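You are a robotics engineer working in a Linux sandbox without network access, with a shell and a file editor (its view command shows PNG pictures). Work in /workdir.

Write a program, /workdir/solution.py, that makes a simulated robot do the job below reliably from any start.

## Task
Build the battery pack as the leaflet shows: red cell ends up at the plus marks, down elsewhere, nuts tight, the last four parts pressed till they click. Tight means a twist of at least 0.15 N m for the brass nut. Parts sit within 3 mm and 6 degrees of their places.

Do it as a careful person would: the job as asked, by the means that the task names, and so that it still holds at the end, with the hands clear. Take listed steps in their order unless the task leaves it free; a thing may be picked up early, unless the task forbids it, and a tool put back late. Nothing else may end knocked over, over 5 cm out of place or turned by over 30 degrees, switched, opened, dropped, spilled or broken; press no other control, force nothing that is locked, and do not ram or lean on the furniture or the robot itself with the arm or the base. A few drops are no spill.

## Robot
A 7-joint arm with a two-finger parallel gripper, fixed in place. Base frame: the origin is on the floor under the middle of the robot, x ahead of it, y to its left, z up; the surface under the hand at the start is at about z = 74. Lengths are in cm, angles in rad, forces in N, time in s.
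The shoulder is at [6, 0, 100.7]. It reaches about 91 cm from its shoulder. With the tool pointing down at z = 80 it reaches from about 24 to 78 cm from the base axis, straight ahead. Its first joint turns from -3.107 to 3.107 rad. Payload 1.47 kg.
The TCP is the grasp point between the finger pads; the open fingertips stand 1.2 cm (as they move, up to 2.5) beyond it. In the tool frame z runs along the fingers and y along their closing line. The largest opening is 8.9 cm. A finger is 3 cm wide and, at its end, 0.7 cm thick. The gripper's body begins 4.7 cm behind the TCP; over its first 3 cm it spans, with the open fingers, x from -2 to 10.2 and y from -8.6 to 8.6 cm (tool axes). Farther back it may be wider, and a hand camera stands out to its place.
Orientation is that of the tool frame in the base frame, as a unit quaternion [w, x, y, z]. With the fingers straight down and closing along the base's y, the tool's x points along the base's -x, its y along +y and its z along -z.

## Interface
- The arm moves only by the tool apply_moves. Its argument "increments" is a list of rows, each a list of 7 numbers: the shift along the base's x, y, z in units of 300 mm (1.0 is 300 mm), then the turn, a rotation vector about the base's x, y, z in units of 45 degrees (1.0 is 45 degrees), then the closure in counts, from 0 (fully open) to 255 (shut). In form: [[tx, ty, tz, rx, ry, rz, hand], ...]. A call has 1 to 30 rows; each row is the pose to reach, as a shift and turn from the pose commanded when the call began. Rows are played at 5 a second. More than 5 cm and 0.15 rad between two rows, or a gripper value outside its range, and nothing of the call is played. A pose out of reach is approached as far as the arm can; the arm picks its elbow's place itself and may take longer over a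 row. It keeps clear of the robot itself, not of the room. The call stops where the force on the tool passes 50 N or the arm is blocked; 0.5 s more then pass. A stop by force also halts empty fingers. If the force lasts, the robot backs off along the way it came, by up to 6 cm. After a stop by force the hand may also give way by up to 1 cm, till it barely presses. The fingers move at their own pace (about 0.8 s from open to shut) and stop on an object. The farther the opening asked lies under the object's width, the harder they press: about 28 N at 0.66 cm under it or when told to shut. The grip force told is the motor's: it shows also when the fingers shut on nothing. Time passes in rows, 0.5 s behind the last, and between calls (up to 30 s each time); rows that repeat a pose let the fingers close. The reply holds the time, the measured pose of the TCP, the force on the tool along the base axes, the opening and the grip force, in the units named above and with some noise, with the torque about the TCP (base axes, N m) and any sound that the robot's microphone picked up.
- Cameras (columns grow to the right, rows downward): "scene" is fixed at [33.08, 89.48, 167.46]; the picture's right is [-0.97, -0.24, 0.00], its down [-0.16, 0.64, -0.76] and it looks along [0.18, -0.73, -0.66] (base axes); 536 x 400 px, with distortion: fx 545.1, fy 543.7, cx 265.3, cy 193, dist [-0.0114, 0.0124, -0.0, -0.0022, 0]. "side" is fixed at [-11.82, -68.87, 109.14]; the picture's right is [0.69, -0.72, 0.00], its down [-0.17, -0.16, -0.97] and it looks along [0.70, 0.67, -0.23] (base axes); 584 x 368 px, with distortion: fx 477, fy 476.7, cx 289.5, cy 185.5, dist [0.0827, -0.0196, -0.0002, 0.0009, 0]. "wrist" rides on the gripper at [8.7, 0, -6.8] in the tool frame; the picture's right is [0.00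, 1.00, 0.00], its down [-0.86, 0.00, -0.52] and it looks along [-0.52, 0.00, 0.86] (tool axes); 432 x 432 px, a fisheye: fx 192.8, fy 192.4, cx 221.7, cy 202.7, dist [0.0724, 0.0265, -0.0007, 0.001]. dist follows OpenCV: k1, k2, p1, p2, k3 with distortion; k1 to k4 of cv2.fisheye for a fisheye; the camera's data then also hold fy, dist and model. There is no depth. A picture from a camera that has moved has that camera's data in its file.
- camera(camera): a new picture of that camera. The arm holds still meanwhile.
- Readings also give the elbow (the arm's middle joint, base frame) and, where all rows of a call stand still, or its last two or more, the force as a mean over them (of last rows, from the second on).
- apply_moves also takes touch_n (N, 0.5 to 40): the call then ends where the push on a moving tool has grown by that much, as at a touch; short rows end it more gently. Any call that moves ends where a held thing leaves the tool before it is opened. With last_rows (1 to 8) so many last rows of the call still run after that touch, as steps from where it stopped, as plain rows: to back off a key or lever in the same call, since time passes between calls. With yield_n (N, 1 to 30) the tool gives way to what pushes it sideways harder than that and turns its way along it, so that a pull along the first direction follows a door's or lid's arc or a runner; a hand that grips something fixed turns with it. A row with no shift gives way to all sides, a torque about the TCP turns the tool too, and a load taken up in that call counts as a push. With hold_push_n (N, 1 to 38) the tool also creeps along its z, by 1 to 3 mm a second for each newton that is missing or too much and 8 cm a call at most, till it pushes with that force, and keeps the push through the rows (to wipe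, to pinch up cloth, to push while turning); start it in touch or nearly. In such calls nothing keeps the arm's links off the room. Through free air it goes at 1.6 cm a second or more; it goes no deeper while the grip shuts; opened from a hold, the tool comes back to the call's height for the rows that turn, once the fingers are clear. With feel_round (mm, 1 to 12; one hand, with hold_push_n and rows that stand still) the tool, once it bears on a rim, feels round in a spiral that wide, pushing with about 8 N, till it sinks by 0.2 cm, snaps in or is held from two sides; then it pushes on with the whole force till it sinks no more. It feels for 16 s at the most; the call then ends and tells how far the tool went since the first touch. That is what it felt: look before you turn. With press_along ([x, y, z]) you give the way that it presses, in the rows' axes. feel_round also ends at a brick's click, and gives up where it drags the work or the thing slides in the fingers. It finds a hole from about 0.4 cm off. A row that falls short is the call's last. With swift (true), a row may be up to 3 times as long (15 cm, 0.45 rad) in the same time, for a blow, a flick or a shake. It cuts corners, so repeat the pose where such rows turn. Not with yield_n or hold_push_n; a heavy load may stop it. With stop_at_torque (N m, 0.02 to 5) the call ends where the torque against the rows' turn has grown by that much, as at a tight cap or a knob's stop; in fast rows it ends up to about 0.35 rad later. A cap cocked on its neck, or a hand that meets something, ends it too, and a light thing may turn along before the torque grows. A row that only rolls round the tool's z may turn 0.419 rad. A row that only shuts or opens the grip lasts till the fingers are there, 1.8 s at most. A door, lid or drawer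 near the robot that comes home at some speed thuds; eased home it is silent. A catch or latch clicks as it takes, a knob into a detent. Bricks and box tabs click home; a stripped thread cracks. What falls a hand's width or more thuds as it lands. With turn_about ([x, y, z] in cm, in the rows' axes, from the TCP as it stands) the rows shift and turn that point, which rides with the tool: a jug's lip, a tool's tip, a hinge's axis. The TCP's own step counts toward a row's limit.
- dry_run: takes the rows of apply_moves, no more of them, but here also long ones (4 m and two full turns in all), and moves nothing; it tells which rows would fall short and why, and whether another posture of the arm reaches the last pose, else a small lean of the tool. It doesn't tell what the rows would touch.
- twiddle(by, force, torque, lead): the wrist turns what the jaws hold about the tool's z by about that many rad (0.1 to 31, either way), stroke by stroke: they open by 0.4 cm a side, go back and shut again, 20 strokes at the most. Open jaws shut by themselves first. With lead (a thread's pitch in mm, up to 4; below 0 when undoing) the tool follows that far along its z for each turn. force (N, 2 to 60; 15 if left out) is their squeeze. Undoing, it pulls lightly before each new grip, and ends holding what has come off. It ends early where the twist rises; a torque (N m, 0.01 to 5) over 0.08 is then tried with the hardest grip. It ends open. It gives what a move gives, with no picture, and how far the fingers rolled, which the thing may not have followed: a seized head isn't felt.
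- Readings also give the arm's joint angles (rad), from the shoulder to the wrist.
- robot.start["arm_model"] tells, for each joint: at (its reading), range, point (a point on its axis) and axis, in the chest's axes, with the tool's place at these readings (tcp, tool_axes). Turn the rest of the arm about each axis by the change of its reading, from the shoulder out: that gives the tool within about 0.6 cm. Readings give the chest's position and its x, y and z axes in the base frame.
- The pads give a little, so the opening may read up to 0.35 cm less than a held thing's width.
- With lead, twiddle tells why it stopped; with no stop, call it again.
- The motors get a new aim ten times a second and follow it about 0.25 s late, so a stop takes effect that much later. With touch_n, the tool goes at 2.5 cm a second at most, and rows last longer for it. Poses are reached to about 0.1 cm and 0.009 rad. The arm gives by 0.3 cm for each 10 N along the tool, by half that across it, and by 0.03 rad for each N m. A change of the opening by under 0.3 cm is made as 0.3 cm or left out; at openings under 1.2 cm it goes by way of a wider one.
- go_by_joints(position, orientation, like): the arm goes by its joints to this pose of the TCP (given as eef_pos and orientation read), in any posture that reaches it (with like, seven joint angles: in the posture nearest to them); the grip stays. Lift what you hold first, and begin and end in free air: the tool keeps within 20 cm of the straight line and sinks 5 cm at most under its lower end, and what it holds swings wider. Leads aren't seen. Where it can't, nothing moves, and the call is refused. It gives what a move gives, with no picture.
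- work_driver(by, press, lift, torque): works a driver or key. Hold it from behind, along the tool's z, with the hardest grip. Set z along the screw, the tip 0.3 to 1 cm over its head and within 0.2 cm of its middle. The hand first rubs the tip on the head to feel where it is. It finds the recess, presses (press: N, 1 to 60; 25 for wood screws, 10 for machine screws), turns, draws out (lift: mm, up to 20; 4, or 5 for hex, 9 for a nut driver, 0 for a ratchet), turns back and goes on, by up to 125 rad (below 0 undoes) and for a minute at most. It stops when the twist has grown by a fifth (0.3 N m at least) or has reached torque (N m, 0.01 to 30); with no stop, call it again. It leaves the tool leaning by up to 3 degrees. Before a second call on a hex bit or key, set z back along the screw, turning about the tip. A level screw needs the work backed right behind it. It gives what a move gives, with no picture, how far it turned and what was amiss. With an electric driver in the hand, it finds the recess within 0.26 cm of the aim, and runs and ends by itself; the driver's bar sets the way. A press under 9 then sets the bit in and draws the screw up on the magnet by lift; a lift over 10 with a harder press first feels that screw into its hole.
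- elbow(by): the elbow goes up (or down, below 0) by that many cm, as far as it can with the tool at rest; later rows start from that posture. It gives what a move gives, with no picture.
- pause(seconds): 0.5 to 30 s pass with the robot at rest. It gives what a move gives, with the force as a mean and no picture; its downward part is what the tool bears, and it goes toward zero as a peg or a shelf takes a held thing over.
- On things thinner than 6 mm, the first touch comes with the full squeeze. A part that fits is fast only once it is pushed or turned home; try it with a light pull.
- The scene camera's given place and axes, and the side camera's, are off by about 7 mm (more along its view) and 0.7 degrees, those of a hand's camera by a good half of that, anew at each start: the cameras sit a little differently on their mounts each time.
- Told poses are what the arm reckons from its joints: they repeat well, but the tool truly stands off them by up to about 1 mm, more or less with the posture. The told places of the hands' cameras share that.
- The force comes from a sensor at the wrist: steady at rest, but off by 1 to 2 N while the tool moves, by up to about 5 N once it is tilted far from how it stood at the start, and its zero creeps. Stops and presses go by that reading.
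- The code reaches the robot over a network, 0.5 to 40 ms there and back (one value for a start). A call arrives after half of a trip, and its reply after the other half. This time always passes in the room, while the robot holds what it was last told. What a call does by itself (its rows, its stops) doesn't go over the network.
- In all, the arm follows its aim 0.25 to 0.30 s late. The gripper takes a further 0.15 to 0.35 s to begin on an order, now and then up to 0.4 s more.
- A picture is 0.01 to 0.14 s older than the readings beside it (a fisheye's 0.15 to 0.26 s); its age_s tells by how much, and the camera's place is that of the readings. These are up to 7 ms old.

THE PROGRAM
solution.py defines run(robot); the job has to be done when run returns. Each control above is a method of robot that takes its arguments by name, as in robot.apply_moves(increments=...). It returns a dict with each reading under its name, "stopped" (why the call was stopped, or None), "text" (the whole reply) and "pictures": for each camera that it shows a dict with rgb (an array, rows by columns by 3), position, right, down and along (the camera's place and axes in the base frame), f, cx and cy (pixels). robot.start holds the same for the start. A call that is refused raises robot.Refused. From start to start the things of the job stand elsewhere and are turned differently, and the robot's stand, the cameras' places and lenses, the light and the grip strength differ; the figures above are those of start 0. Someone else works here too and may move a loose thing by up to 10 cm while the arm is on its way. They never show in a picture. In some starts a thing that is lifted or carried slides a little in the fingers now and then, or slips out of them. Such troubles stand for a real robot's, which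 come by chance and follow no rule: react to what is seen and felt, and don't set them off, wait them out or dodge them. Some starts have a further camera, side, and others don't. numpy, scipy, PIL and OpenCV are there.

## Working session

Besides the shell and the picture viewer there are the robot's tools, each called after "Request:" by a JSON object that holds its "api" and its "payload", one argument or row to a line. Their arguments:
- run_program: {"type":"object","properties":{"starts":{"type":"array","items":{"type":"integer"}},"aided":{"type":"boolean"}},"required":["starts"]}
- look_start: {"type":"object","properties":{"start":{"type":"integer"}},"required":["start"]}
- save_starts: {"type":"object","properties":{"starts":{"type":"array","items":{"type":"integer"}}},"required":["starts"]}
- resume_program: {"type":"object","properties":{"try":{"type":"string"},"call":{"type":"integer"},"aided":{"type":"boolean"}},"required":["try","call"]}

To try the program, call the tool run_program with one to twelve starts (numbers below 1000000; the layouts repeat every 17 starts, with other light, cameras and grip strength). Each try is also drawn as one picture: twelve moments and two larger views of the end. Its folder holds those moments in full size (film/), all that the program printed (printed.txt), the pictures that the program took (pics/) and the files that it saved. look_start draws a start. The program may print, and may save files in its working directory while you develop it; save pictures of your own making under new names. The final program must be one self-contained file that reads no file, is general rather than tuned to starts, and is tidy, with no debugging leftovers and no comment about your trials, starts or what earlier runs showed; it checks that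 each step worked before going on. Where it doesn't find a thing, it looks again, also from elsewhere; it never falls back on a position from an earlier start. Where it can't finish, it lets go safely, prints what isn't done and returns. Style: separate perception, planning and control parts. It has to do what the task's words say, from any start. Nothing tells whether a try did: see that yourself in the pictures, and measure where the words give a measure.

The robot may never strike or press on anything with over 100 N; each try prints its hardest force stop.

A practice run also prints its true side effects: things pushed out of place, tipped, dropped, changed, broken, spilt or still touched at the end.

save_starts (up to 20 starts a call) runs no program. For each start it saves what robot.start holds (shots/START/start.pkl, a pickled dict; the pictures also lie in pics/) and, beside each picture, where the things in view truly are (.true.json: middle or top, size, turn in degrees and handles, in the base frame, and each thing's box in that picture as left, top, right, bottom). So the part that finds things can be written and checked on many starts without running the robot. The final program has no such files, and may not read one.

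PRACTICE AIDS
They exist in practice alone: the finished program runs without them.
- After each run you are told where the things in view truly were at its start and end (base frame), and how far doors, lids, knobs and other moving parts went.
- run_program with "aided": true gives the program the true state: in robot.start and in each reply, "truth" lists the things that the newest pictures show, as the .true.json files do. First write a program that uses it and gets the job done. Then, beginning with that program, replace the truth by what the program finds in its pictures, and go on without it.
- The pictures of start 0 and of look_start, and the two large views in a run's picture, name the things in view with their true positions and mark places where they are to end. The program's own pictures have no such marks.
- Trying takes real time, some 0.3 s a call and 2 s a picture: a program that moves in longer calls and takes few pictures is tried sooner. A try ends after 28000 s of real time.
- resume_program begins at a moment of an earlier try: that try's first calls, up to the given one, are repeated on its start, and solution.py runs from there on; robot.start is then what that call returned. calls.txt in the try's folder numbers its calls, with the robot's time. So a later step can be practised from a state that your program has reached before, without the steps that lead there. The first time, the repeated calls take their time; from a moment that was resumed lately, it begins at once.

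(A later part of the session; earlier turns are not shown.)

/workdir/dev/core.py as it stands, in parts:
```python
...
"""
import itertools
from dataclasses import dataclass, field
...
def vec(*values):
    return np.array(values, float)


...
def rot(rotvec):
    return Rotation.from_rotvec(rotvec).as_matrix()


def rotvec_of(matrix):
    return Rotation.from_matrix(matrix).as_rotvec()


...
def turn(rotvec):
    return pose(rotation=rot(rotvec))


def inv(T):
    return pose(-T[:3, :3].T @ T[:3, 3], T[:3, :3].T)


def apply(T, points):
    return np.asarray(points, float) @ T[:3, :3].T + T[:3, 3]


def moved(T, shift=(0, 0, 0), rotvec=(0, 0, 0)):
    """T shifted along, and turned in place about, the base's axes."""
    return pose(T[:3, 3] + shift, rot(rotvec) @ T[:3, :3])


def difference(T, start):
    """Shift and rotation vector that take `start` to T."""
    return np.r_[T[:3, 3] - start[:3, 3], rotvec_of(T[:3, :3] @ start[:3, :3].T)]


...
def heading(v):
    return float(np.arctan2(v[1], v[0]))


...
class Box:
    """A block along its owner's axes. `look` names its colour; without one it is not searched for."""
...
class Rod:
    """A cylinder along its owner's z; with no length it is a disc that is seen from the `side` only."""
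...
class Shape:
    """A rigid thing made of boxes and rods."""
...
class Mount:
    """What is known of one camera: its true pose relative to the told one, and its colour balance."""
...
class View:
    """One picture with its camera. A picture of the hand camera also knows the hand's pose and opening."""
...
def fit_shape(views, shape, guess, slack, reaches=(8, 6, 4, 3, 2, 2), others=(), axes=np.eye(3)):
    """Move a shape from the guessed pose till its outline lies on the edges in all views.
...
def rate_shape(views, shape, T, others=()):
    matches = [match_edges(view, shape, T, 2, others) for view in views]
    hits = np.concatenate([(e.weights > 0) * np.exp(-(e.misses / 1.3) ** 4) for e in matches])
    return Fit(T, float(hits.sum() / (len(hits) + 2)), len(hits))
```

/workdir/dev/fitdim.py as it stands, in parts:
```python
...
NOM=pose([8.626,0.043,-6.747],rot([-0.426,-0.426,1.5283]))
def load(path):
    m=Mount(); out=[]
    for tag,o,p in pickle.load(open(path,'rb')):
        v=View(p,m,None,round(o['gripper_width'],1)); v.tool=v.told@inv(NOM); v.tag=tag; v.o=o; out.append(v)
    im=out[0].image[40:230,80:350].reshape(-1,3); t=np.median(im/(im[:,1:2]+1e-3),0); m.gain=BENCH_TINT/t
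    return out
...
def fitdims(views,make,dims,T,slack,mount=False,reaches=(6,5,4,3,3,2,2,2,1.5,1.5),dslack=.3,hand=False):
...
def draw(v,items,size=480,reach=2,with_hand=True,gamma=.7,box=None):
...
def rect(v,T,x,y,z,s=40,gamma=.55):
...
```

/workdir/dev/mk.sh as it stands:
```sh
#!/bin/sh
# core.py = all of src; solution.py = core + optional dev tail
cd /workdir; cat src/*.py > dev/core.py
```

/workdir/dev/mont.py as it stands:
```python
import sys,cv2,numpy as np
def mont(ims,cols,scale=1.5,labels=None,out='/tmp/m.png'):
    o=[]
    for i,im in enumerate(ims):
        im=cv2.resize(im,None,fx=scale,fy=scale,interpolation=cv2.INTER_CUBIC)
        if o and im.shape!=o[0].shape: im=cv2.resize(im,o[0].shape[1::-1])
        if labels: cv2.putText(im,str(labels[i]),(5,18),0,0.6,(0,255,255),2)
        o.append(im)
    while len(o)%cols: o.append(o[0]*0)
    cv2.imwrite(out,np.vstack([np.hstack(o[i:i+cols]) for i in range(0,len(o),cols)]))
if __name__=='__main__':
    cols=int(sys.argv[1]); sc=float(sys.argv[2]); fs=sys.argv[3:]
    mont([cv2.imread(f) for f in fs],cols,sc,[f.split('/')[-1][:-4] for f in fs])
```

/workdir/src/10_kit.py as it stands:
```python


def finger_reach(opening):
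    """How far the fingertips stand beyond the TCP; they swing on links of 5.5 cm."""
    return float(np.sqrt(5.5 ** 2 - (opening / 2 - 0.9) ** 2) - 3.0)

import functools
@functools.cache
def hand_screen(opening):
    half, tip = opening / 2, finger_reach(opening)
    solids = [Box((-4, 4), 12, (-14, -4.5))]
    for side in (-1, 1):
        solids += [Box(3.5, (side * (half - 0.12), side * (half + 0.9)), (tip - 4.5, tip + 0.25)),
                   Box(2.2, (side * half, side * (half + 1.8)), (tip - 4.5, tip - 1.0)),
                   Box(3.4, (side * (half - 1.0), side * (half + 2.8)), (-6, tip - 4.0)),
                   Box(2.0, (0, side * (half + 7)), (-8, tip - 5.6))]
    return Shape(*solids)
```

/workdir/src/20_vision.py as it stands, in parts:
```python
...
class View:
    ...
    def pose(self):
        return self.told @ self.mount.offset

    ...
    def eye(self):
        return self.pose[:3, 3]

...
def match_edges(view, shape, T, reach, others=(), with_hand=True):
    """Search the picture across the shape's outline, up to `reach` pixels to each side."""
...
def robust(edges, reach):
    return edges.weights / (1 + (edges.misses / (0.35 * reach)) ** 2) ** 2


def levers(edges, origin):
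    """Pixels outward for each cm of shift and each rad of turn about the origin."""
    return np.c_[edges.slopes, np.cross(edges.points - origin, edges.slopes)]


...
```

View /tmp/m.png

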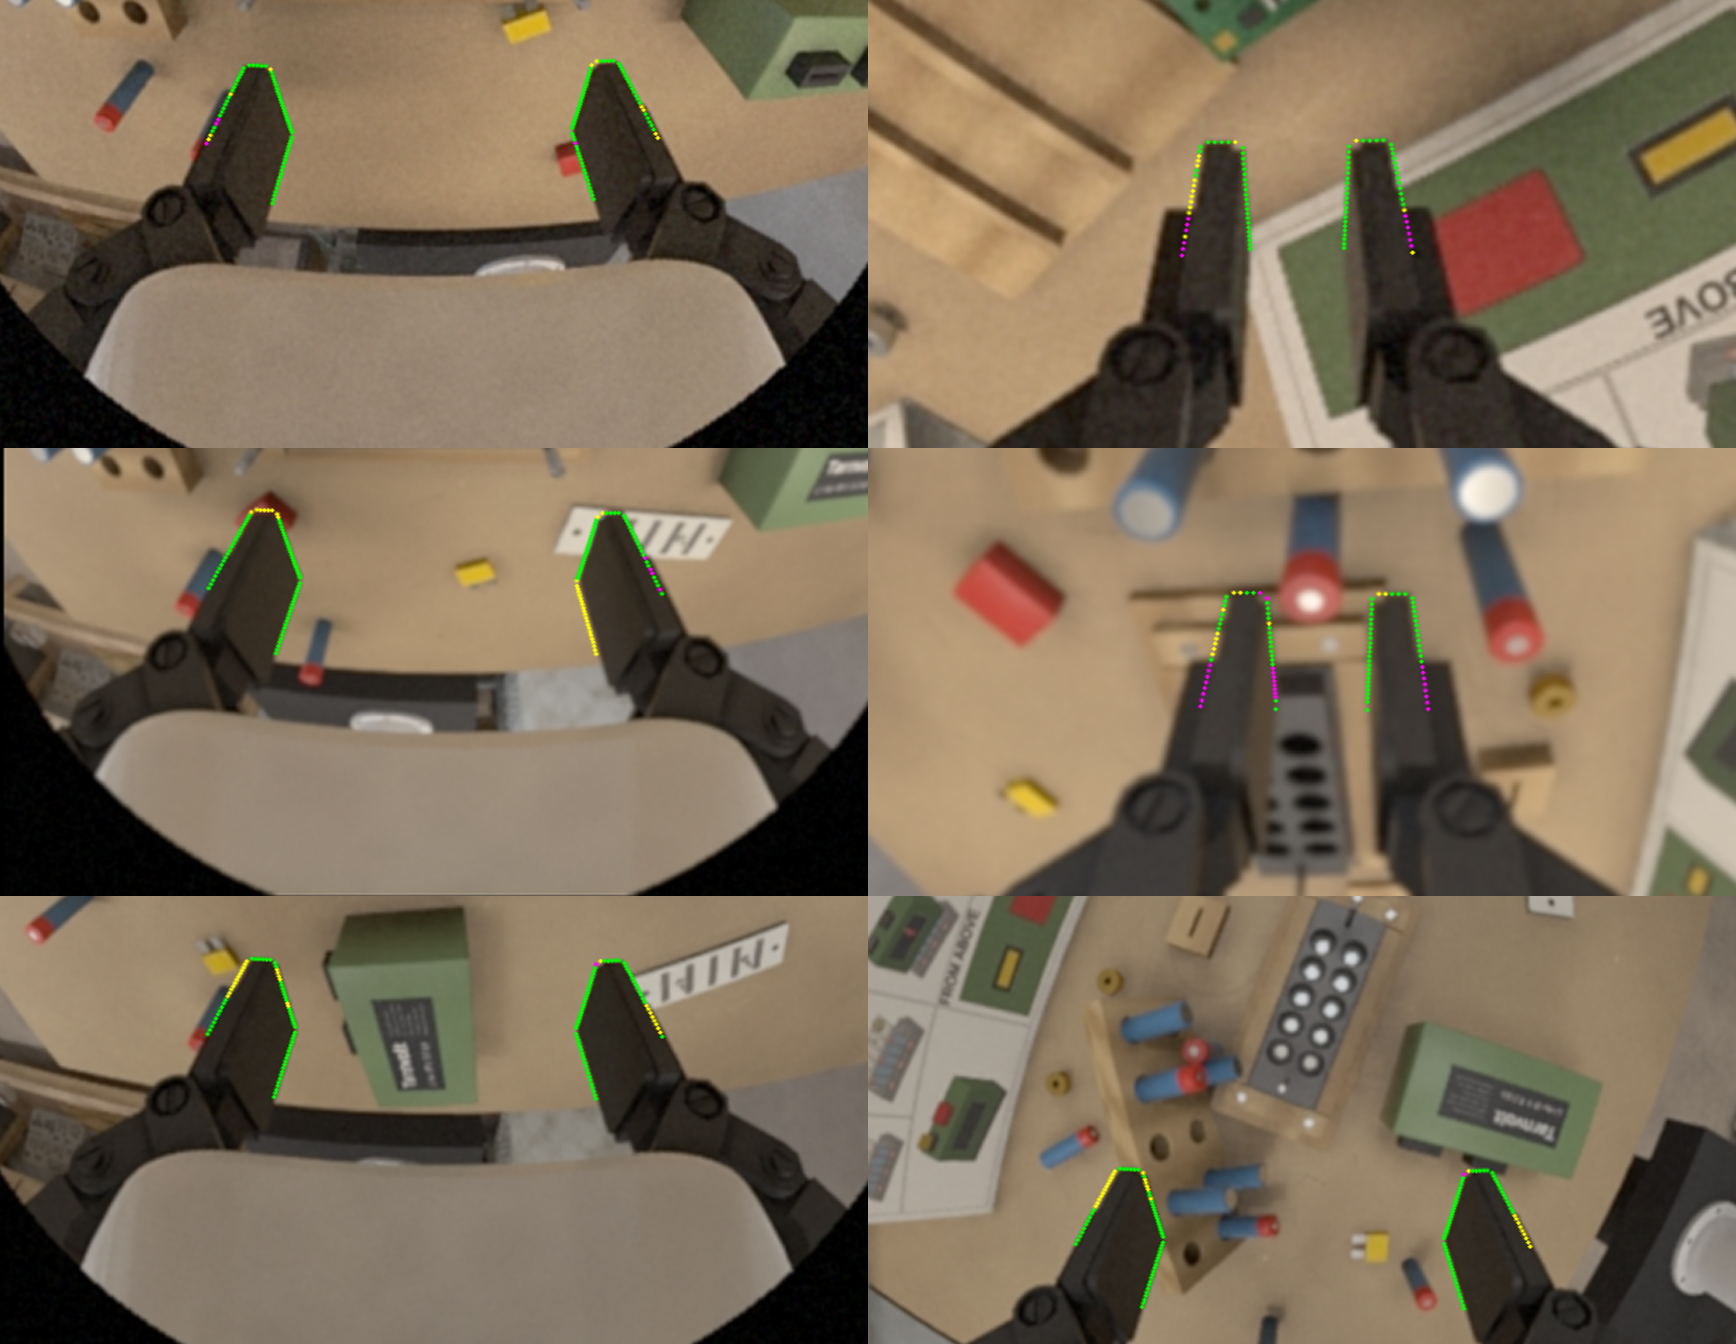

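```bash
cd /workdir; cat >> src/10_kit.py <<'EOF'

@functools.cache
def finger_pads(opening):
    half, tip = opening / 2 + 0.035, finger_reach(opening) - 0.1
    solids = []
    for side in (-1, 1):
        solids += [Box(3.0, (side * half, side * (half + 0.74)), (tip - 3.3, tip), "dark"),
                   Box(4.0, (side * (half + 0.4), side * (half + 2)), (-6, tip - 1.9)),
                   Box(4.0, (side * (half - 0.5), side * (half + 2)), (-6, tip - 3.1))]
    return Shape(*solids)
HOLDER=Shape(Box(16.15,5.5,(1.7,3.1)),Box(16.9,6.2,(1.7,1.7),'grey'),*[Rod(2.07,3.1,'dark',(i*2.35,j*2.6)) for i in range(-2,3) for j in (-.5,.5)],*[Rod(.48,(3.1,9.45),'grey',(s*6.6,0)) for s in(-1,1)])
EOF
cat >> src/20_vision.py <<'EOF'


def calibrate(views, holder):
    """Find how the hand camera sits on its mount, from the fingers and the holder; returns the holder's pose."""
    mount = views[0].mount
    stiffness = np.diag(1 / vec(2, 2, 2, 0.001, 0.001, 0.2, 0.5, 0.5, 0.5, 0.02, 0.02, 0.02) ** 2)
    guess = holder
    for reach in (9, 8, 6, 5, 4, 4, 3, 3, 2, 2, 2, 2):
        normal = stiffness.copy()
        pull = stiffness @ np.r_[difference(guess, holder), difference(np.eye(4), mount.offset)]
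        for view in views:
            to_camera = np.kron(np.eye(2), view.pose[:3, :3])
            for shape, T, share in ((HOLDER, holder, 1.0), (finger_pads(view.opening), view.tool, 0.3)):
                edges = match_edges(view, shape, T, reach, with_hand=shape is HOLDER)
                rows = np.c_[levers(edges, T[:3, 3]) * (shape is HOLDER), -levers(edges, view.eye) @ to_camera]
                weights = share * robust(edges, reach)
                normal += rows.T * weights @ rows
                pull += rows.T @ (weights * edges.misses)
        step = np.linalg.solve(normal, pull)
        holder = moved(holder, step[:3], step[3:6])
        mount.offset = mount.offset @ pose(step[6:9], rot(step[9:]))
    return holder
EOF
dev/mk.sh; cd dev; cat > f4.py <<'EOF'
from fitdim import *
A=load('../runs/004_start8/log.pkl');B=load('../runs/004_start16/log.pkl');C=[v for v in load('../runs/003_start0/log.pkl') if v.tag=='cal']; C[0].mount.gain=np.ones(3)
for V,p in [(A,[57.6,13,74]),(B,[62.6,-7,74]),(C,[62.6,-7,74])]:
    for v in V: v.opening=round(v.o['gripper_width'],2)
    for sel in ([1,3,6,8],range(10)):
        V[0].mount.offset=np.eye(4)
        T=calibrate([V[i] for i in sel],pose(p,rot(-Z*1.568)))
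        print(T[:3,3],np.degrees(heading(T[:3,0])),(NOM@V[0].mount.offset)[:3,3],np.degrees(rotvec_of(V[0].mount.offset[:3,:3])))
pickle.dump([A[0].mount.offset,B[0].mount.offset],open('mounts.pkl','wb'))
r=np.radians
ims=[]
T=pose([49.3,-25.6,74],rot(Z*r(-99))); ims+=[rect(B[i],T,(-8.5,8.5),(-3.5,3.5),.5,38) for i in (10,11)]+[rect(B[11],T@turn(X*np.pi/2),(-4.25,4.25),(-.5,3),0,76)]
T=pose([52.7,-14.2,74],rot(Z*r(-93))); ims+=[rect(A[i],T,(-8.5,8.5),(-3.5,3.5),10.1,38) for i in (10,16,14)]
T=pose([72.8,-1.7,74],rot(Z*r(-93))); ims+=[rect(A[i],T,(-5.67,5.67),(-2.33,2.33),.5,57) for i in (21,24,25)]
T=pose([66.1,14.5,74]); ims+=[rect(B[i],T,(-12.75,12.75),(-5.25,5.25),2.4,25.3) for i in (29,31)]
T=pose([75,-11,74],rot(-Z*1.57)); ims+=[rect(B[1],T,(-8.5,8.5),(-3.5,3.5),1.8,38)]
mont(ims,3,1)
EOF
time python3 f4.py
```

```text
[57.583 13.006 74.038] -89.84568607065468 [ 8.844 -0.103 -6.949] [-0.26   0.035  0.456]
[57.583 13.009 74.036] -90.07968422666961 [ 8.839 -0.039 -6.958] [-0.241 -0.174  0.652]
[62.616 -6.971 73.963] -89.90867264207873 [ 8.596  0.383 -6.513] [ 0.285  0.181 -0.007]
[62.615 -6.978 73.963] -89.86087102018361 [ 8.611  0.38  -6.518] [ 0.262  0.203 -0.024]
[62.626 -7.015 73.948] -90.0269920715211 [ 8.662 -0.043 -7.12 ] [-0.155  0.191 -0.337]
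[62.616 -7.008 73.951] -90.25737195233502 [ 8.657  0.022 -7.128] [-0.129 -0.026 -0.135]
real	0m3.154s
user	0m3.039s
sys	0m0.203s
```

View /tmp/m.png

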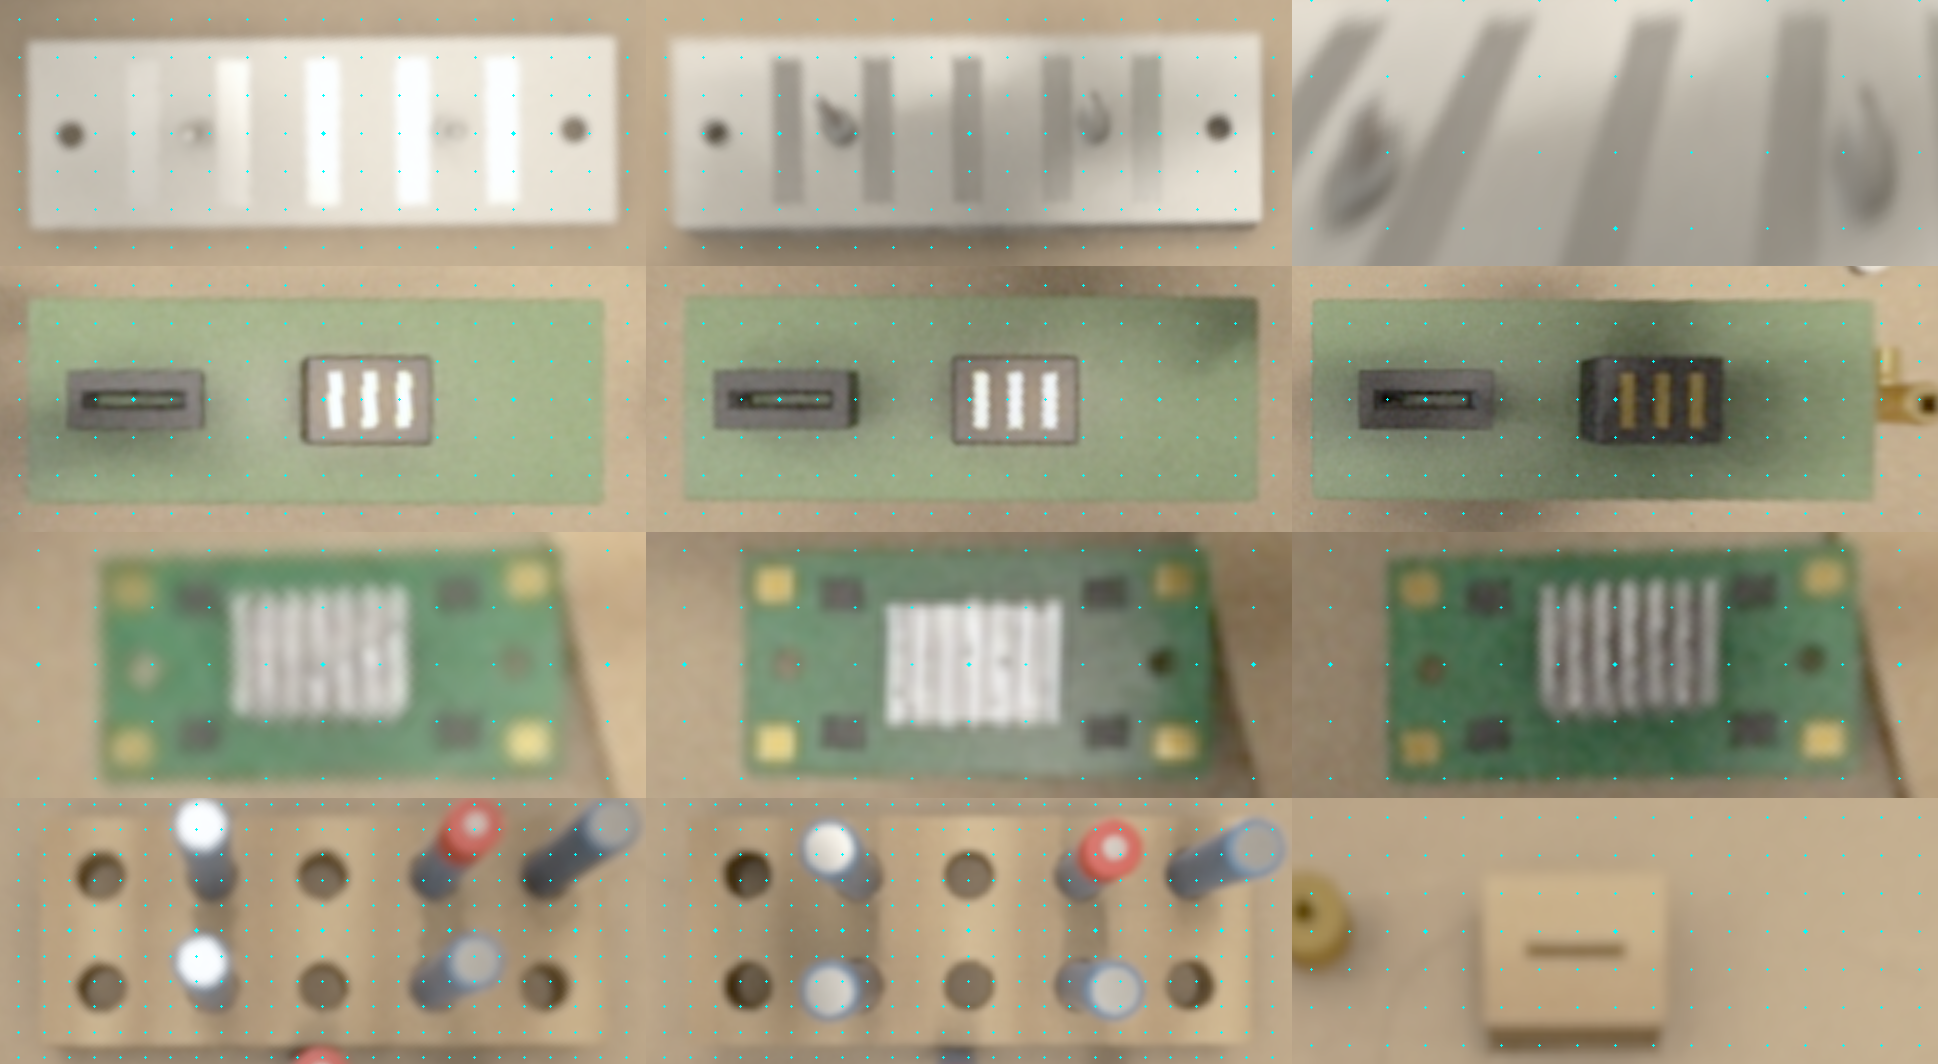

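```bash
cd /workdir/dev; cat > f5.py <<'EOF'
from fitdim import *
A=load('../runs/004_start8/log.pkl');B=load('../runs/004_start16/log.pkl')
A[0].mount.offset,B[0].mount.offset=pickle.load(open('mounts.pkl','rb'))
r=np.radians; ims=[]
import inspect
def go(V,make,Ts,slack,show,fixed=()):
    print('--',make.__name__)
    d={k:p.default for k,p in inspect.signature(make).parameters.items() if k not in fixed}
    T=max((fit_shape(V,make(),T,slack) for T in Ts),key=lambda f:f.score).pose
    d,T=fitdims(V,make,d,T,slack); print('score',rate_shape(V,make(**d),T).score)
    ims.extend(draw(V[i],[(make(**d),T)],330) for i in show)
tag=lambda V,t:[v for v in V if v.tag==t]
def plate(L=15.4,W=4.9,t=.5,hx=6.6,hd=.7): return Shape(Box(L,W,(0,t),'white'),*[Rod(hd,t,'dark',(s*hx,0)) for s in(-1,1)])
go(tag(B,'plate'),plate,[pose([49.3,-25.6,73.97],rot(Z*r(-99)))],[1,1,0,0,0,.1],[1,4])
def case(L=16.7,W=6.0,H=8.9,tx=1.2,tl=3.3,tw=2.4,th=10.1,sx=-5,sl=3.4,sw=1.5,sh=10.1,ol=2.7,ow=.5):
    return Shape(Box(L,W,(0,H),'green'),Box((tx-tl/2,tx+tl/2),tw,(H,th),'dark'),Box((sx-sl/2,sx+sl/2),sw,(H,sh),'dark'),Box((sx-ol/2,sx+ol/2),ow,(sh,sh),'dark'))
go(tag(A,'case')+A[2:5],case,[pose([52.7,-14.2,74.03],rot(Z*r(-93)))],[1,1,0,0,0,.1],[1,5])
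go(tag(B,'case'),case,[pose([59.7,-38.5,77],rot(Z*r(91))@rot(X*s*np.pi/2))@pose([0,0,-5.05]) for s in (-1,1)],[1,1,.1,0,0,.1],[1,4],fixed=('ol','ow'))
def board(L=8.2,W=4,t=.25,hx=3.3,hd=.5,sl=2.9,sw=2,sh=1.3): return Shape(Box(L,W,(0,t),'green'),Box(sl,sw,(t,sh)),Box(sl,sw,(sh,sh),'bright'),*[Rod(hd,t,'red',(s*hx,0)) for s in(-1,1)])
go(tag(A,'board'),board,[pose([72.8,-1.7,74.3],rot(Z*r(-93)))],[1,1,.5,.1,.1,.1],[2,4])
def fuse(L=2.9,W=.9,b=1.3,H=3.4,bx=.8,bw=.8,bt=.2): return Shape(Box(L,W,(b,H),'yellow'),*[Box((s*bx-bw/2,s*bx+bw/2),bt,(0,b),'white') for s in(-1,1)])
go(tag(B,'fuse'),fuse,[pose([45.2,-11.5,74.42],rot(Z*r(113))@rot(X*s*np.pi/2))@pose([0,0,-1.7]) for s in (-1,1)],[1,1,.1,0,0,.1],[1,2])
def nut(D=2.2,H=1.4,d=.6): return Shape(Rod(D,(0,H),'yellow'),Rod(d,H,'dark'))
go(tag(B,'nut')+B[:10],nut,[pose([69.4,-1.3,73.97])],[1,1,0,0,0,0],[1,5])
def cap(L=3.8,W=2.9,H=1.4): return Shape(Box(L,W,(0,H),'red'))
go(tag(A,'cap'),cap,[pose([36.6+dx,-2.1+dy,74.03],rot(Z*y)) for y in np.arange(0,3.1,.5) for dx in (-1,0,1) for dy in (0,1,2)],[1,1,0,0,0,1],[0,3])
def cell(D=1.8,H=6.5,b=5.2,D2=1.8,p=.8): return Shape(Rod(D,(0,b),'blue'),Rod(D2,(b,H),'red'),Rod(p,H,'white'))
go(tag(B,'rack')+B[:10]+tag(B,'fuse'),cell,[pose([45.9,12.5,73.97])],[1,1,0,0,0,0],[0,8])
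def cell2(D=1.8,H=6.5,p=1.5): return Shape(Rod(D,(2,H),'blue'),Rod(p,H,'bright'))
go(tag(B,'rack')+B[:10],cell2,[pose([61.7,12.3,74.57])],[1,1,0,0,0,0],[1])
def rack(D=2,H=2.4,L=22,W=8.8): return Shape(Box(L,W,(H,H),'bright'),*[Rod(D,H,'dark',(i*4.4,j*2.2)) for i,j in [(-2,1),(-2,-1),(0,1),(0,-1)]])
go(tag(B,'rack')+B[:10],rack,[pose([66.1,14.5,73.97])],[1,1,0,0,0,0],[1])
mont(ims,6,1)
EOF
time python3 f5.py
```

```text
-- plate
pose [ 49.326 -25.574  73.97 ] yaw -98.43 tilt 0.0 res [0.1  0.15 0.08 0.14 0.21]
L=15.374(0.02) W=4.882(0.01) t=0.613(0.01) hx=6.582(0.02) hd=0.653(0.02)
score 0.9339940393781166
-- case
pose [ 52.676 -14.22   74.03 ] yaw -93.08 tilt 0.0 res [0.3  0.25 0.29 0.3  0.19 0.43 0.33 0.44 0.37 0.23]
L=16.603(0.02) W=5.941(0.01) H=8.623(0.01) tx=1.193(0.01) tl=3.321(0.02) tw=2.334(0.02) th=10.012(0.02) sx=-5.014(0.01) sl=3.554(0.02) sw=1.573(0.02) sh=10.005(0.01) ol=2.775(0.04) ow=0.525(0.02)
score 0.908727676402139
-- case
pose [ 54.717 -38.68   77.003] yaw 91.40 tilt 90.0 res [0.21 0.33 0.21 0.28 0.26]
L=16.634(0.02) W=5.753(0.06) H=8.624(0.02) tx=1.226(0.03) tl=3.276(0.06) tw=2.398(0.17) th=10.013(0.03) sx=-4.971(0.03) sl=3.520(0.06) sw=1.577(0.13) sh=9.966(0.02)
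score 0.8837848394133847
-- board
pose [72.815 -1.784 74.339] yaw -92.83 tilt 3.7 res [0.27 0.29 0.3  0.22 0.23]
L=8.205(0.04) W=4.038(0.02) t=0.128(0.10) hx=3.309(0.03) hd=0.538(0.04) sl=2.883(0.03) sw=1.972(0.03) sh=1.269(0.08)
score 0.9269965696009078
-- fuse
pose [ 43.677 -12.152  74.48 ] yaw 112.78 tilt 90.0 res [0.21 0.18 0.26 0.17 0.13]
L=2.882(0.02) W=0.702(0.04) b=1.249(0.02) H=3.316(0.02) bx=0.796(0.01) bw=0.836(0.02) bt=0.025(0.04)
score 0.9616565603390428
-- nut
pose [69.373 -1.321 73.97 ] yaw -0.00 tilt 0.0 res [0.28 0.35 0.33 0.24 0.16 0.19 0.39 0.25 0.24 0.23 0.19 0.24 0.25 0.13]
D=2.155(0.03) H=1.513(0.04) d=0.605(0.03)
score 0.8781153722312639
-- cap
pose [35.591 -1.001 74.03 ] yaw 111.39 tilt 0.0 res [0.29 0.18 0.24 0.23]
L=4.004(0.02) W=3.030(0.01) H=1.625(0.02)
score 0.9794763205658736
-- cell
pose [45.835 12.396 73.97 ] yaw 0.00 tilt 0.0 res [0.23 0.2  0.17 0.28 0.13 0.16 0.23 0.16 0.18 0.29 0.22 0.24 0.61 0.22 0.41]
D=1.694(0.02) H=6.409(0.03) b=5.215(0.04) D2=1.727(0.04) p=0.665(0.05)
score 0.9252018831584456
-- cell2
pose [61.688 12.318 74.57 ] yaw 0.00 tilt 0.0 res [0.83 0.37 0.38 0.41 0.35 0.32 0.37 0.34 0.33 0.33 0.49 0.55 0.34]
D=1.761(0.02) H=6.429(0.03) p=1.470(0.03)
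score 0.7499354458917911
-- rack
pose [66.107 14.526 73.97 ] yaw 0.00 tilt 0.0 res [0.19 0.25 0.16 0.33 0.19 0.24 0.33 0.21 0.45 0.26 0.32 0.53 0.21]
D=1.965(0.01) H=2.322(0.01) L=22.354(0.04) W=9.016(0.01)
score 0.6702879676974122
real	0m7.830s
user	0m7.665s
sys	0m0.151s
```

View /tmp/m.png

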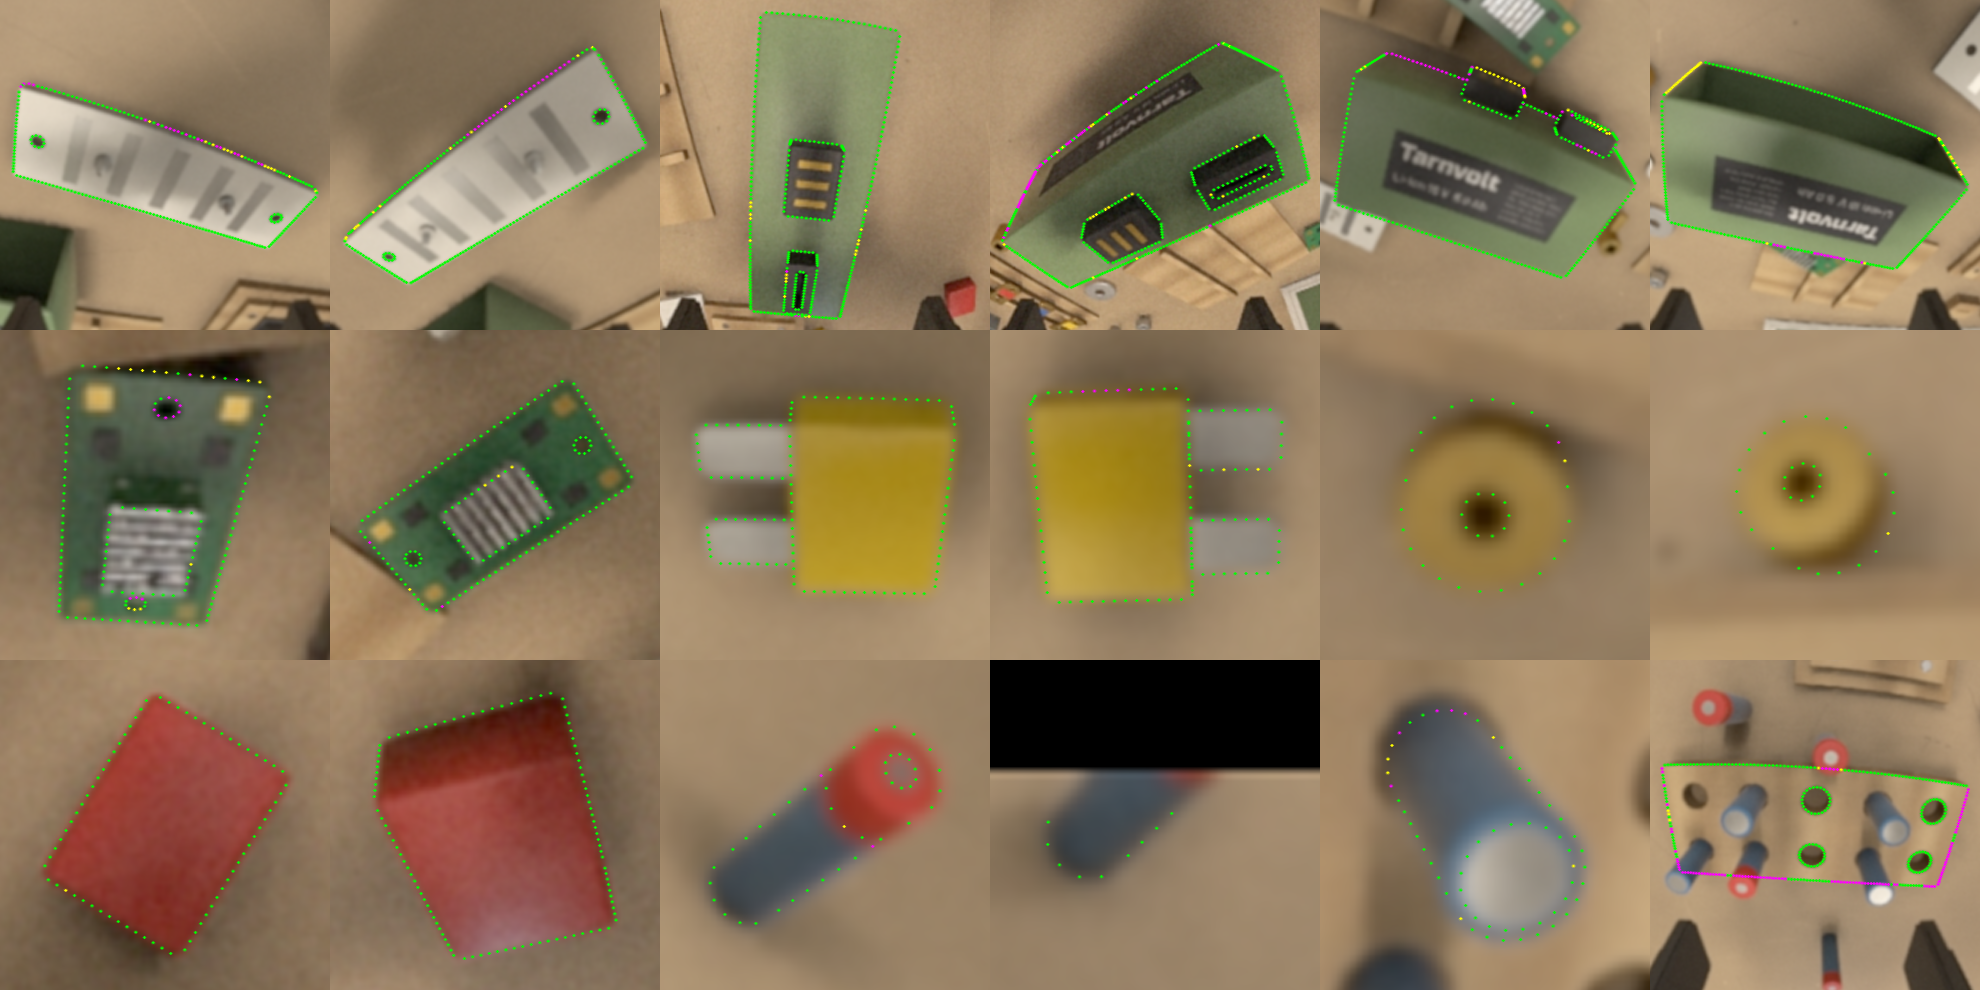

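```bash
cd /workdir
cat > src/10_kit.py <<'EOF'


# ======================================================================================================
# The shapes of the hand and of the kit
# ======================================================================================================

FULL_OPENING = 8.87
CAMERA_IN_TOOL = pose((8.626, 0.043, -6.747), rot((-0.426, -0.426, 1.5283)))


def finger_reach(opening):
    """How far the fingertips stand beyond the TCP; they swing on links of 5.5 cm."""
    return float(np.sqrt(5.5 ** 2 - (opening / 2 - 0.9) ** 2) - 3.0)


def finger_pair(x, y, z, look=None):
    return [Box(x, (side * y[0], side * y[1]), z, look) for side in (-1, 1)]


@functools.cache
def finger_pads(opening):
    """The pads as the hand camera sees them; the plain boxes mask where they meet their links."""
    half, tip = opening / 2 + 0.035, finger_reach(opening) - 0.1
    return Shape(*finger_pair(3.0, (half, half + 0.74), (tip - 3.3, tip), "dark"),
                 *finger_pair(4.0, (half + 0.4, half + 2), (-6, tip - 1.9)),
                 *finger_pair(4.0, (half - 0.5, half + 2), (-6, tip - 3.1)))


@functools.cache
def hand_screen(opening):
    """What the hand hides from its own camera, with a small margin."""
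    half, tip = opening / 2, finger_reach(opening)
    return Shape(Box(8, 12, (-14, -4.9)),
                 *finger_pair(3.4, (half - 0.05, half + 0.9), (tip - 4.5, tip + 0.15)),
                 *finger_pair(2.2, (half, half + 1.8), (tip - 4.5, tip - 1.5)),
                 *finger_pair(3.4, (half - 1.0, half + 2.8), (-6, tip - 4.0)),
                 *finger_pair(2.0, (0, half + 7), (-8, tip - 5.6)))


POCKETS = [(2.35 * column, y) for y in (1.3, -1.3) for column in range(-2, 3)]
STUDS = [(-6.6, 0), (6.6, 0)]

# The holder's frame lies on the bench: x to the right as seen from the front, y to the back.
HOLDER = Shape(Box(16.15, 5.5, (1.7, 3.1)), Box(22.4, 11.4, (0, 1.68)), Box(16.9, 6.2, (1.7, 1.7), "grey"),
               *[Rod(2.07, 3.1, "dark", at) for at in POCKETS],
               *[Rod(0.5, (3.1, 9.45), "grey", at) for at in STUDS])
CELL = Shape(Rod(1.76, (-3.25, 1.95), "blue"), Rod(1.76, (1.95, 3.18), "red"),
             Rod(0.67, 3.2, "white"), Rod(1.47, -3.25, "bright", side=-1))
PLATE = Shape(Box(15.38, 4.89, (0, 0.6), "white"), *[Rod(0.66, 0.6, "dark", at) for at in STUDS],
              *[Rod(0.6, (0.6, 1.7), at=(x, 0)) for x in (-3.3, 3.3)])
NUT = Shape(Rod(2.16, (-0.75, 0.75), "yellow"), Rod(0.6, 0.75, "dark"), Rod(0.6, -0.75, "dark", side=-1))
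BOARD = Shape(Box(8.2, 4.02, (0, 0.2), "green"), Box(2.9, 2.0, (0.2, 1.3)), Box(2.88, 1.98, (1.3, 1.3), "bright"),
              *[Box((x - 0.33, x + 0.33), (y - 0.33, y + 0.33), (0.2, 0.2), "red")
                for x in (-3.5, 3.5) for y in (-1.4, 1.4)])
CASE = Shape(Box(16.63, 5.95, (0, 8.63), "green"), Box((-0.46, 2.86), 2.34, (8.63, 10.02), "grey"),
             Box((-6.78, -3.22), 1.58, (8.63, 10.0), "grey"), Box((-6.39, -3.61), 0.52, (10.0, 10.0), "dark"))
CAP = Shape(Box(4.0, 3.03, (0, 1.62), "red"))
FUSE = Shape(Box(2.88, 0.8, (1.25, 3.33), "yellow"),
             *[Box((x - 0.42, x + 0.42), 0.1, (0, 1.25), "white") for x in (-0.8, 0.8)])
EOF
sed -i 's/^import itertools/import functools\nimport itertools/' src/00_head.py
cat > src/50_arm.py <<'EOF'


# ======================================================================================================
# Control: the arm
# ======================================================================================================


class Trouble(Exception):
    """A step did not go as planned."""


class Arm:
    """Moves to absolute poses and keeps the newest readings."""

    def __init__(self, robot):
        self.robot = robot
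        self.mount = Mount()
        self.closure = 0
        self.clicks = 0
        self.note(robot.start)

    def note(self, reading):
        w, x, y, z = reading["orientation"]
        self.reading = reading
        self.tool = pose(reading["eef_pos"], Rotation.from_quat([x, y, z, w]).as_matrix())
        self.opening = reading["gripper_width"]
        self.force = vec(*reading["contact_force"])
        return reading

    def row(self, T):
        change = difference(T, self.tool)
        return [*(change[:3] / 30).tolist(), *(change[3:] / (np.pi / 4)).tolist(), self.closure]

    def play(self, poses, **options):
        """One call through the poses; returns why it stopped, or None."""
        return self.note(self.robot.apply_moves(increments=[self.row(T) for T in poses], **options))["stopped"]

    def follow(self, waypoints, step=3.0, **options):
        """Go through the waypoints in straight lines, `step` cm a row; returns why it stopped, or None."""
        poses = subdivide([self.tool, *waypoints], step, 0.13)
        for first in range(0, len(poses), 30):
            stopped = self.play(poses[first:first + 30], **options)
            if stopped:
                return stopped
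        return None

    def set_opening(self, opening):
        self.closure = int(np.clip(round((9.0 - opening) / 0.0356), 0, 255))
        self.play([self.tool])

    def look(self):
        picture = self.robot.camera(camera="wrist")["pictures"]["wrist"]
        view = View(picture, self.mount, opening=round(self.opening, 2))
        view.tool = view.told @ inv(CAMERA_IN_TOOL)
        return view
EOF
cat > src/40_plan.py <<'EOF'


def subdivide(poses, step, angle):
    """Poses along the straight lines through the given ones, without the first."""
    dense = []
    for a, b in zip(poses, poses[1:]):
        change = difference(b, a)
        count = max(1, int(np.ceil(max(np.linalg.norm(change[:3]) / step, np.linalg.norm(change[3:]) / angle))))
        dense += [moved(a, *np.split(change * i / count, 2)) for i in range(1, count + 1)]
    return dense


def downward(yaw):
    """The tool's orientation with the fingers straight down and the camera toward the heading `yaw`."""
    return rot(Z * yaw) @ rot(X * np.pi)
EOF
cat > dev/x.py <<'EOF'

import pickle,time
np.set_printoptions(precision=3,suppress=True,linewidth=200)
STD={'stopped','text','time_s','eef_pos','orientation','contact_force','ft_torque','gripper_width','grasp_force','joint angles','elbow',"joints allow a turn about the tool's z of",'chest position','chest axes','truth','pictures'}
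def say(a,tag):
    o=a.reading; print(tag,'t',o['time_s'],'p',o['eef_pos'],'F',o['contact_force'],'w',o['gripper_width'],'g',o['grasp_force'],o['stopped'] or '',{k:v for k,v in o.items() if k not in STD} or '')
def quat(R):
    x,y,z,w=Rotation.from_matrix(R).as_quat(); return [float(v) for v in (w,x,y,z)]
def truth(a,name):
    return [t for t in a.robot.camera(camera='scene')['truth'] if name in t['name']]
def yawof(T): return heading(T[:3,0])
def goto(a,T,h=96):
    y0,y1=yawof(a.tool),yawof(T); up=a.tool.copy(); up[2,3]=max(h,up[2,3]); ov=T.copy(); ov[2,3]=max(h,T[2,3])
    mid=[pose((up[:3,3]+ov[:3,3])/2,downward((y0+y1)/2))] if abs(y0-y1)>2.5 else []
    s=a.follow([up,*mid,ov,T])
    if s: print('STOP',s)
def settle(a,T,n=3,show=False):
    for i in range(n):
        e=difference(T,a.tool)
        if show: print('  err',e)
        if np.linalg.norm(e[:3])<.025 and np.linalg.norm(e[3:])<.003: break
        a.play([T])
def setup(robot,H):
    a=Arm(robot); a.follow([moved(a.tool,Z*(108-a.tool[2,3]))])
    a.note(robot.go_by_joints(position=[50,0,108],orientation=quat(downward(0)),like=[0,0,0,1.5,0,1.5,0]))
    V=[]
    for yaw,tilt,z in [(2.4,.3,91),(.8,.3,98),(-.8,0,90),(-2.4,.3,90)]:
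        R=downward(yaw)@rot(Y*tilt); look=R@vec(-.35,0,.93); off=R@vec(8.6,0,-6.75); C=H[:3,3]+Z*3
        goto(a,pose(C-look*(z+off[2]-C[2])/-look[2]-off,R),90); V.append(a.look())
    H=calibrate(V,H); print('holder',H[:3,3],np.degrees(yawof(H)),'mount',difference(a.mount.offset,np.eye(4)).round(5).tolist())
    return a,H
EOF
cat > dev/e4.py <<'EOF'
def run(robot):
    a,H=setup(robot,pose([62.6,-7,74],rot(-Z*np.pi/2)))
    t=time.time(); print(robot.dry_run(increments=[a.row(pose([60,20,90],downward(-1))),a.row(pose([60,20,90],downward(.5))),a.row(pose([60,20,90],downward(2))),a.row(pose([60,20,90],downward(4)))])['text'],time.time()-t)
    a.set_opening(1.8); T=pose([52,-6,78],downward(-2.8)); goto(a,T,90); settle(a,T,4,True)
    a.follow([moved(T,-Z*2.5)],.1,touch_n=3); say(a,'table touch'); a.note(robot.pause(seconds=.5)); say(a,'rest')
    a.follow([moved(a.tool,-Z*.3)],.1); say(a,'+3mm'); a.follow([moved(T,Z*10)])
    cells=truth(a,'cell')
    for k,(px,py) in enumerate(POCKETS):
        up=k%5%2==0; c=next(c for c in cells if (c['tilt']==0)==up); cells.remove(c)
        P=pose(c['centre'],rot(X*(0 if up else np.pi))); a.set_opening(3.2)
        R=downward(-2.75); G=pose(P[:3,3]+Z*(3.25-1.1+2.45),R)
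        goto(a,moved(G,Z*4),90); v=a.look(); f=fit_shape([v],CELL,P,[.3,.3,.05,.01,.01,0]); print(k,'fit',f.pose[:3,3],c['centre'],round(f.score,2))
        G=pose(f.pose[:3,3]+Z*(3.25-1.1+2.45),R); settle(a,moved(G,Z*2)); a.follow([G],.5,touch_n=4); settle(a,G)
        a.set_opening(0); say(a,' grip'); inh=inv(a.tool)@f.pose
        goal=H@pose([px,py,3.1+3.25]); R2=downward(-2.75 if k%5 else -2.2); T=pose(goal[:3,3]-R2@inh[:3,3],R2)
        goto(a,moved(T,Z*3),94); v=a.look()
        f=fit_shape([v],CELL,v.tool@inh,[.3,.05,.3,.01,.1,0],axes=v.tool[:3,:3]); i2=inv(v.tool)@f.pose
        print(' inhand',inh[:3,3],i2[:3,3],i2[:3,2],round(f.score,2),'true',min((apply(inv(v.tool),t['centre']) for t in truth(a,'cell')),key=np.linalg.norm))
        settle(a,moved(T,Z*.5),4); a.follow([moved(T,-Z*(3 if k==0 else .6))],.12,touch_n=4); say(a,' in')
        a.set_opening(2.6); say(a,' open'); a.follow([moved(a.tool,Z*5)])
        print(' now',min((apply(inv(H),t['centre'])-[px,py,0] for t in truth(a,'cell')),key=lambda d:np.linalg.norm(d[:2])))
    a.look()
EOF
dev/mk.sh; cat dev/core.py dev/x.py dev/e4.py > solution.py
```

```text
(no output)
```

Request:
{"api": "run_program", "payload": {
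  "starts": [16],
  "aided": true
}}

```text
start 16: the program crashed; ended at 181 s after 167 calls; force stops 0; side effects: pack cell is still touched; picture: runs/005_start16/film.png
truly, at the start (base frame, cm): battery cell middle [36.2, 3.8, 77.2], turned 73.0 degrees; battery cell middle [61.7, 12.3, 77.8], turned 90.0 degrees; battery cell middle [65.6, 8.7, 77.2], turned 124.0 degrees; battery cell middle [61.7, 16.7, 77.8], turned 90.0 degrees; battery cell middle [70.5, 16.7, 77.8], turned 90.0 degrees; battery cell middle [71.9, 6.3, 77.2], turned -144.0 degrees; battery cell middle [74.9, 16.7, 77.8], turned 90.0 degrees; battery cell middle [45.9, 12.5, 77.2], turned -115.0 degrees; battery cell middle [70.5, 12.3, 77.8], turned 90.0 degrees; battery cell middle [63.6, 28.0, 77.2], turned -95.0 degrees; contact plate middle [49.3, -25.6, 74.8], turned -99.0 degrees; brass nut middle [69.4, -1.3, 74.7], turned 151.0 degrees; brass nut middle [75.8, -2.7, 74.7], turned -84.0 degrees; circuit board middle [68.7, -36.3, 75.8], turned 73.0 degrees; pack case middle [59.7, -38.5, 77.0], turned 91.0 degrees; blade fuse middle [45.2, -11.5, 74.4], turned 113.0 degrees
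truly, at the end (base frame, cm): battery cell middle [63.9, -2.2, 78.5], turned 108.0 degrees; battery cell middle [63.9, -4.6, 78.5], turned 95.0 degrees; battery cell middle [63.9, -7.0, 78.5], turned 124.0 degrees; battery cell middle [63.9, -9.3, 78.5], turned 91.0 degrees; battery cell middle [63.9, -11.6, 78.5], turned 90.0 degrees; battery cell middle [61.3, -2.3, 78.5], turned -117.0 degrees; battery cell middle [74.8, 16.7, 85.9], turned 90.0 degrees; battery cell middle [45.9, 12.5, 77.2], turned -115.0 degrees; battery cell middle [70.5, 12.3, 77.8], turned 90.0 degrees; battery cell middle [63.6, 28.0, 77.2], turned -95.0 degrees; contact plate middle [49.3, -25.6, 74.8], turned -99.0 degrees; brass nut middle [69.4, -1.3, 74.7], turned 151.0 degrees; brass nut middle [75.8, -2.7, 74.7], turned -84.0 degrees; circuit board middle [68.7, -36.3, 75.8], turned 73.0 degrees; pack case middle [59.7, -38.5, 77.0], turned 91.0 degrees; blade fuse middle [45.2, -11.5, 74.4], turned 113.0 degrees
  0.023  4.603] [-0.032  0.029  4.636] [0.002 0.008 1.   ] 0.82 true [0.017 0.073 4.525]
 in t 121.3 p [63.96, -9.34, 84.35] F [0.2, 0.0, -0.4] w 1.83 g 27.9  
 open t 122.5 p [63.95, -9.34, 84.33] F [-0.3, 0.1, 0.0] w 2.61 g 0.0  {'mean force': [-0.03, 0.05, -0.17]}
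 now [-0.002 -0.037  4.545]
4 fit [70.58  16.762 77.803] [70.5, 16.7, 77.8] 0.68
 grip t 136.5 p [70.55, 16.77, 82.48] F [-0.3, 0.1, -0.4] w 1.83 g 28.4  {'mean force': [-0.21, 0.17, -0.37]}
 inhand [-0.01   0.003  4.677] [0.04  0.013 4.738] [-0.002 -0.006 -1.   ] 0.82 true [0.073 0.025 4.665]
 in t 145.8 p [63.91, -11.69, 84.45] F [-0.3, 0.1, -0.3] w 1.83 g 28.2  
 open t 146.9 p [63.9, -11.68, 84.45] F [-0.2, 0.2, -0.4] w 2.61 g 0.0  {'mean force': [-0.14, 0.18, -0.39]}
 now [-0.052 -0.047  4.545]
5 fit [72.12   6.352 77.203] [71.9, 6.3, 77.2] 0.82
 grip t 157.1 p [72.14, 6.35, 81.81] F [-0.1, -0.1, -0.4] w 1.83 g 27.9  {'mean force': [-0.09, 0.03, -0.43]}
 inhand [0.025 0.02  4.607] [0.173 0.011 4.692] [-0.008 -0.004 -1.   ] 0.73 true [0.28  0.089 4.555]
 in t 165.9 p [61.33, -2.29, 84.32] F [0.5, 0.7, -0.5] w 1.8 g 28.1  
 open t 167.3 p [61.33, -2.29, 84.31] F [-0.1, 0.2, -0.5] w 2.61 g 0.0  {'mean force': [0.05, 0.38, -0.36]}
 now [ 0.037 -0.008  4.545]
6 fit [75.012 16.71  77.8  ] [74.9, 16.7, 77.8] 0.64
 grip t 179.8 p [75.02, 16.71, 82.37] F [-0.2, 0.1, -0.2] w 1.83 g 27.7  {'mean force': [-0.15, 0.05, -0.34]}
 inhand [-0.005  0.019  4.57 ] [0.054 0.028 4.634] [0.002 0.008 1.   ] 0.83 true [0.066 0.056 4.429]
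Traceback (most recent call last):
  File "solution.py", line 588, in run
    settle(a,moved(T,Z*.5),4); a.follow([moved(T,-Z*(3 if k==0 else .6))],.12,touch_n=4); say(a,' in')
    ~~~~~~^^^^^^^^^^^^^^^^^^^
  File "solution.py", line 560, in settle
    a.play([T])
    ~~~~~~^^^^^
  File "solution.py", line 519, in play
    return self.note(self.robot.apply_moves(increments=[self.row(T) for T in poses], **options))["stopped"]
                     ~~~~~~~~~~~~~~~~~~~~~~^^^^^^^^^^^^^^^^^^^^^^^^^^^^^^^^^^^^^^^^^^^^^^^^^^^^
Refused: row 1 steps farther than a row can; nothing moved
```

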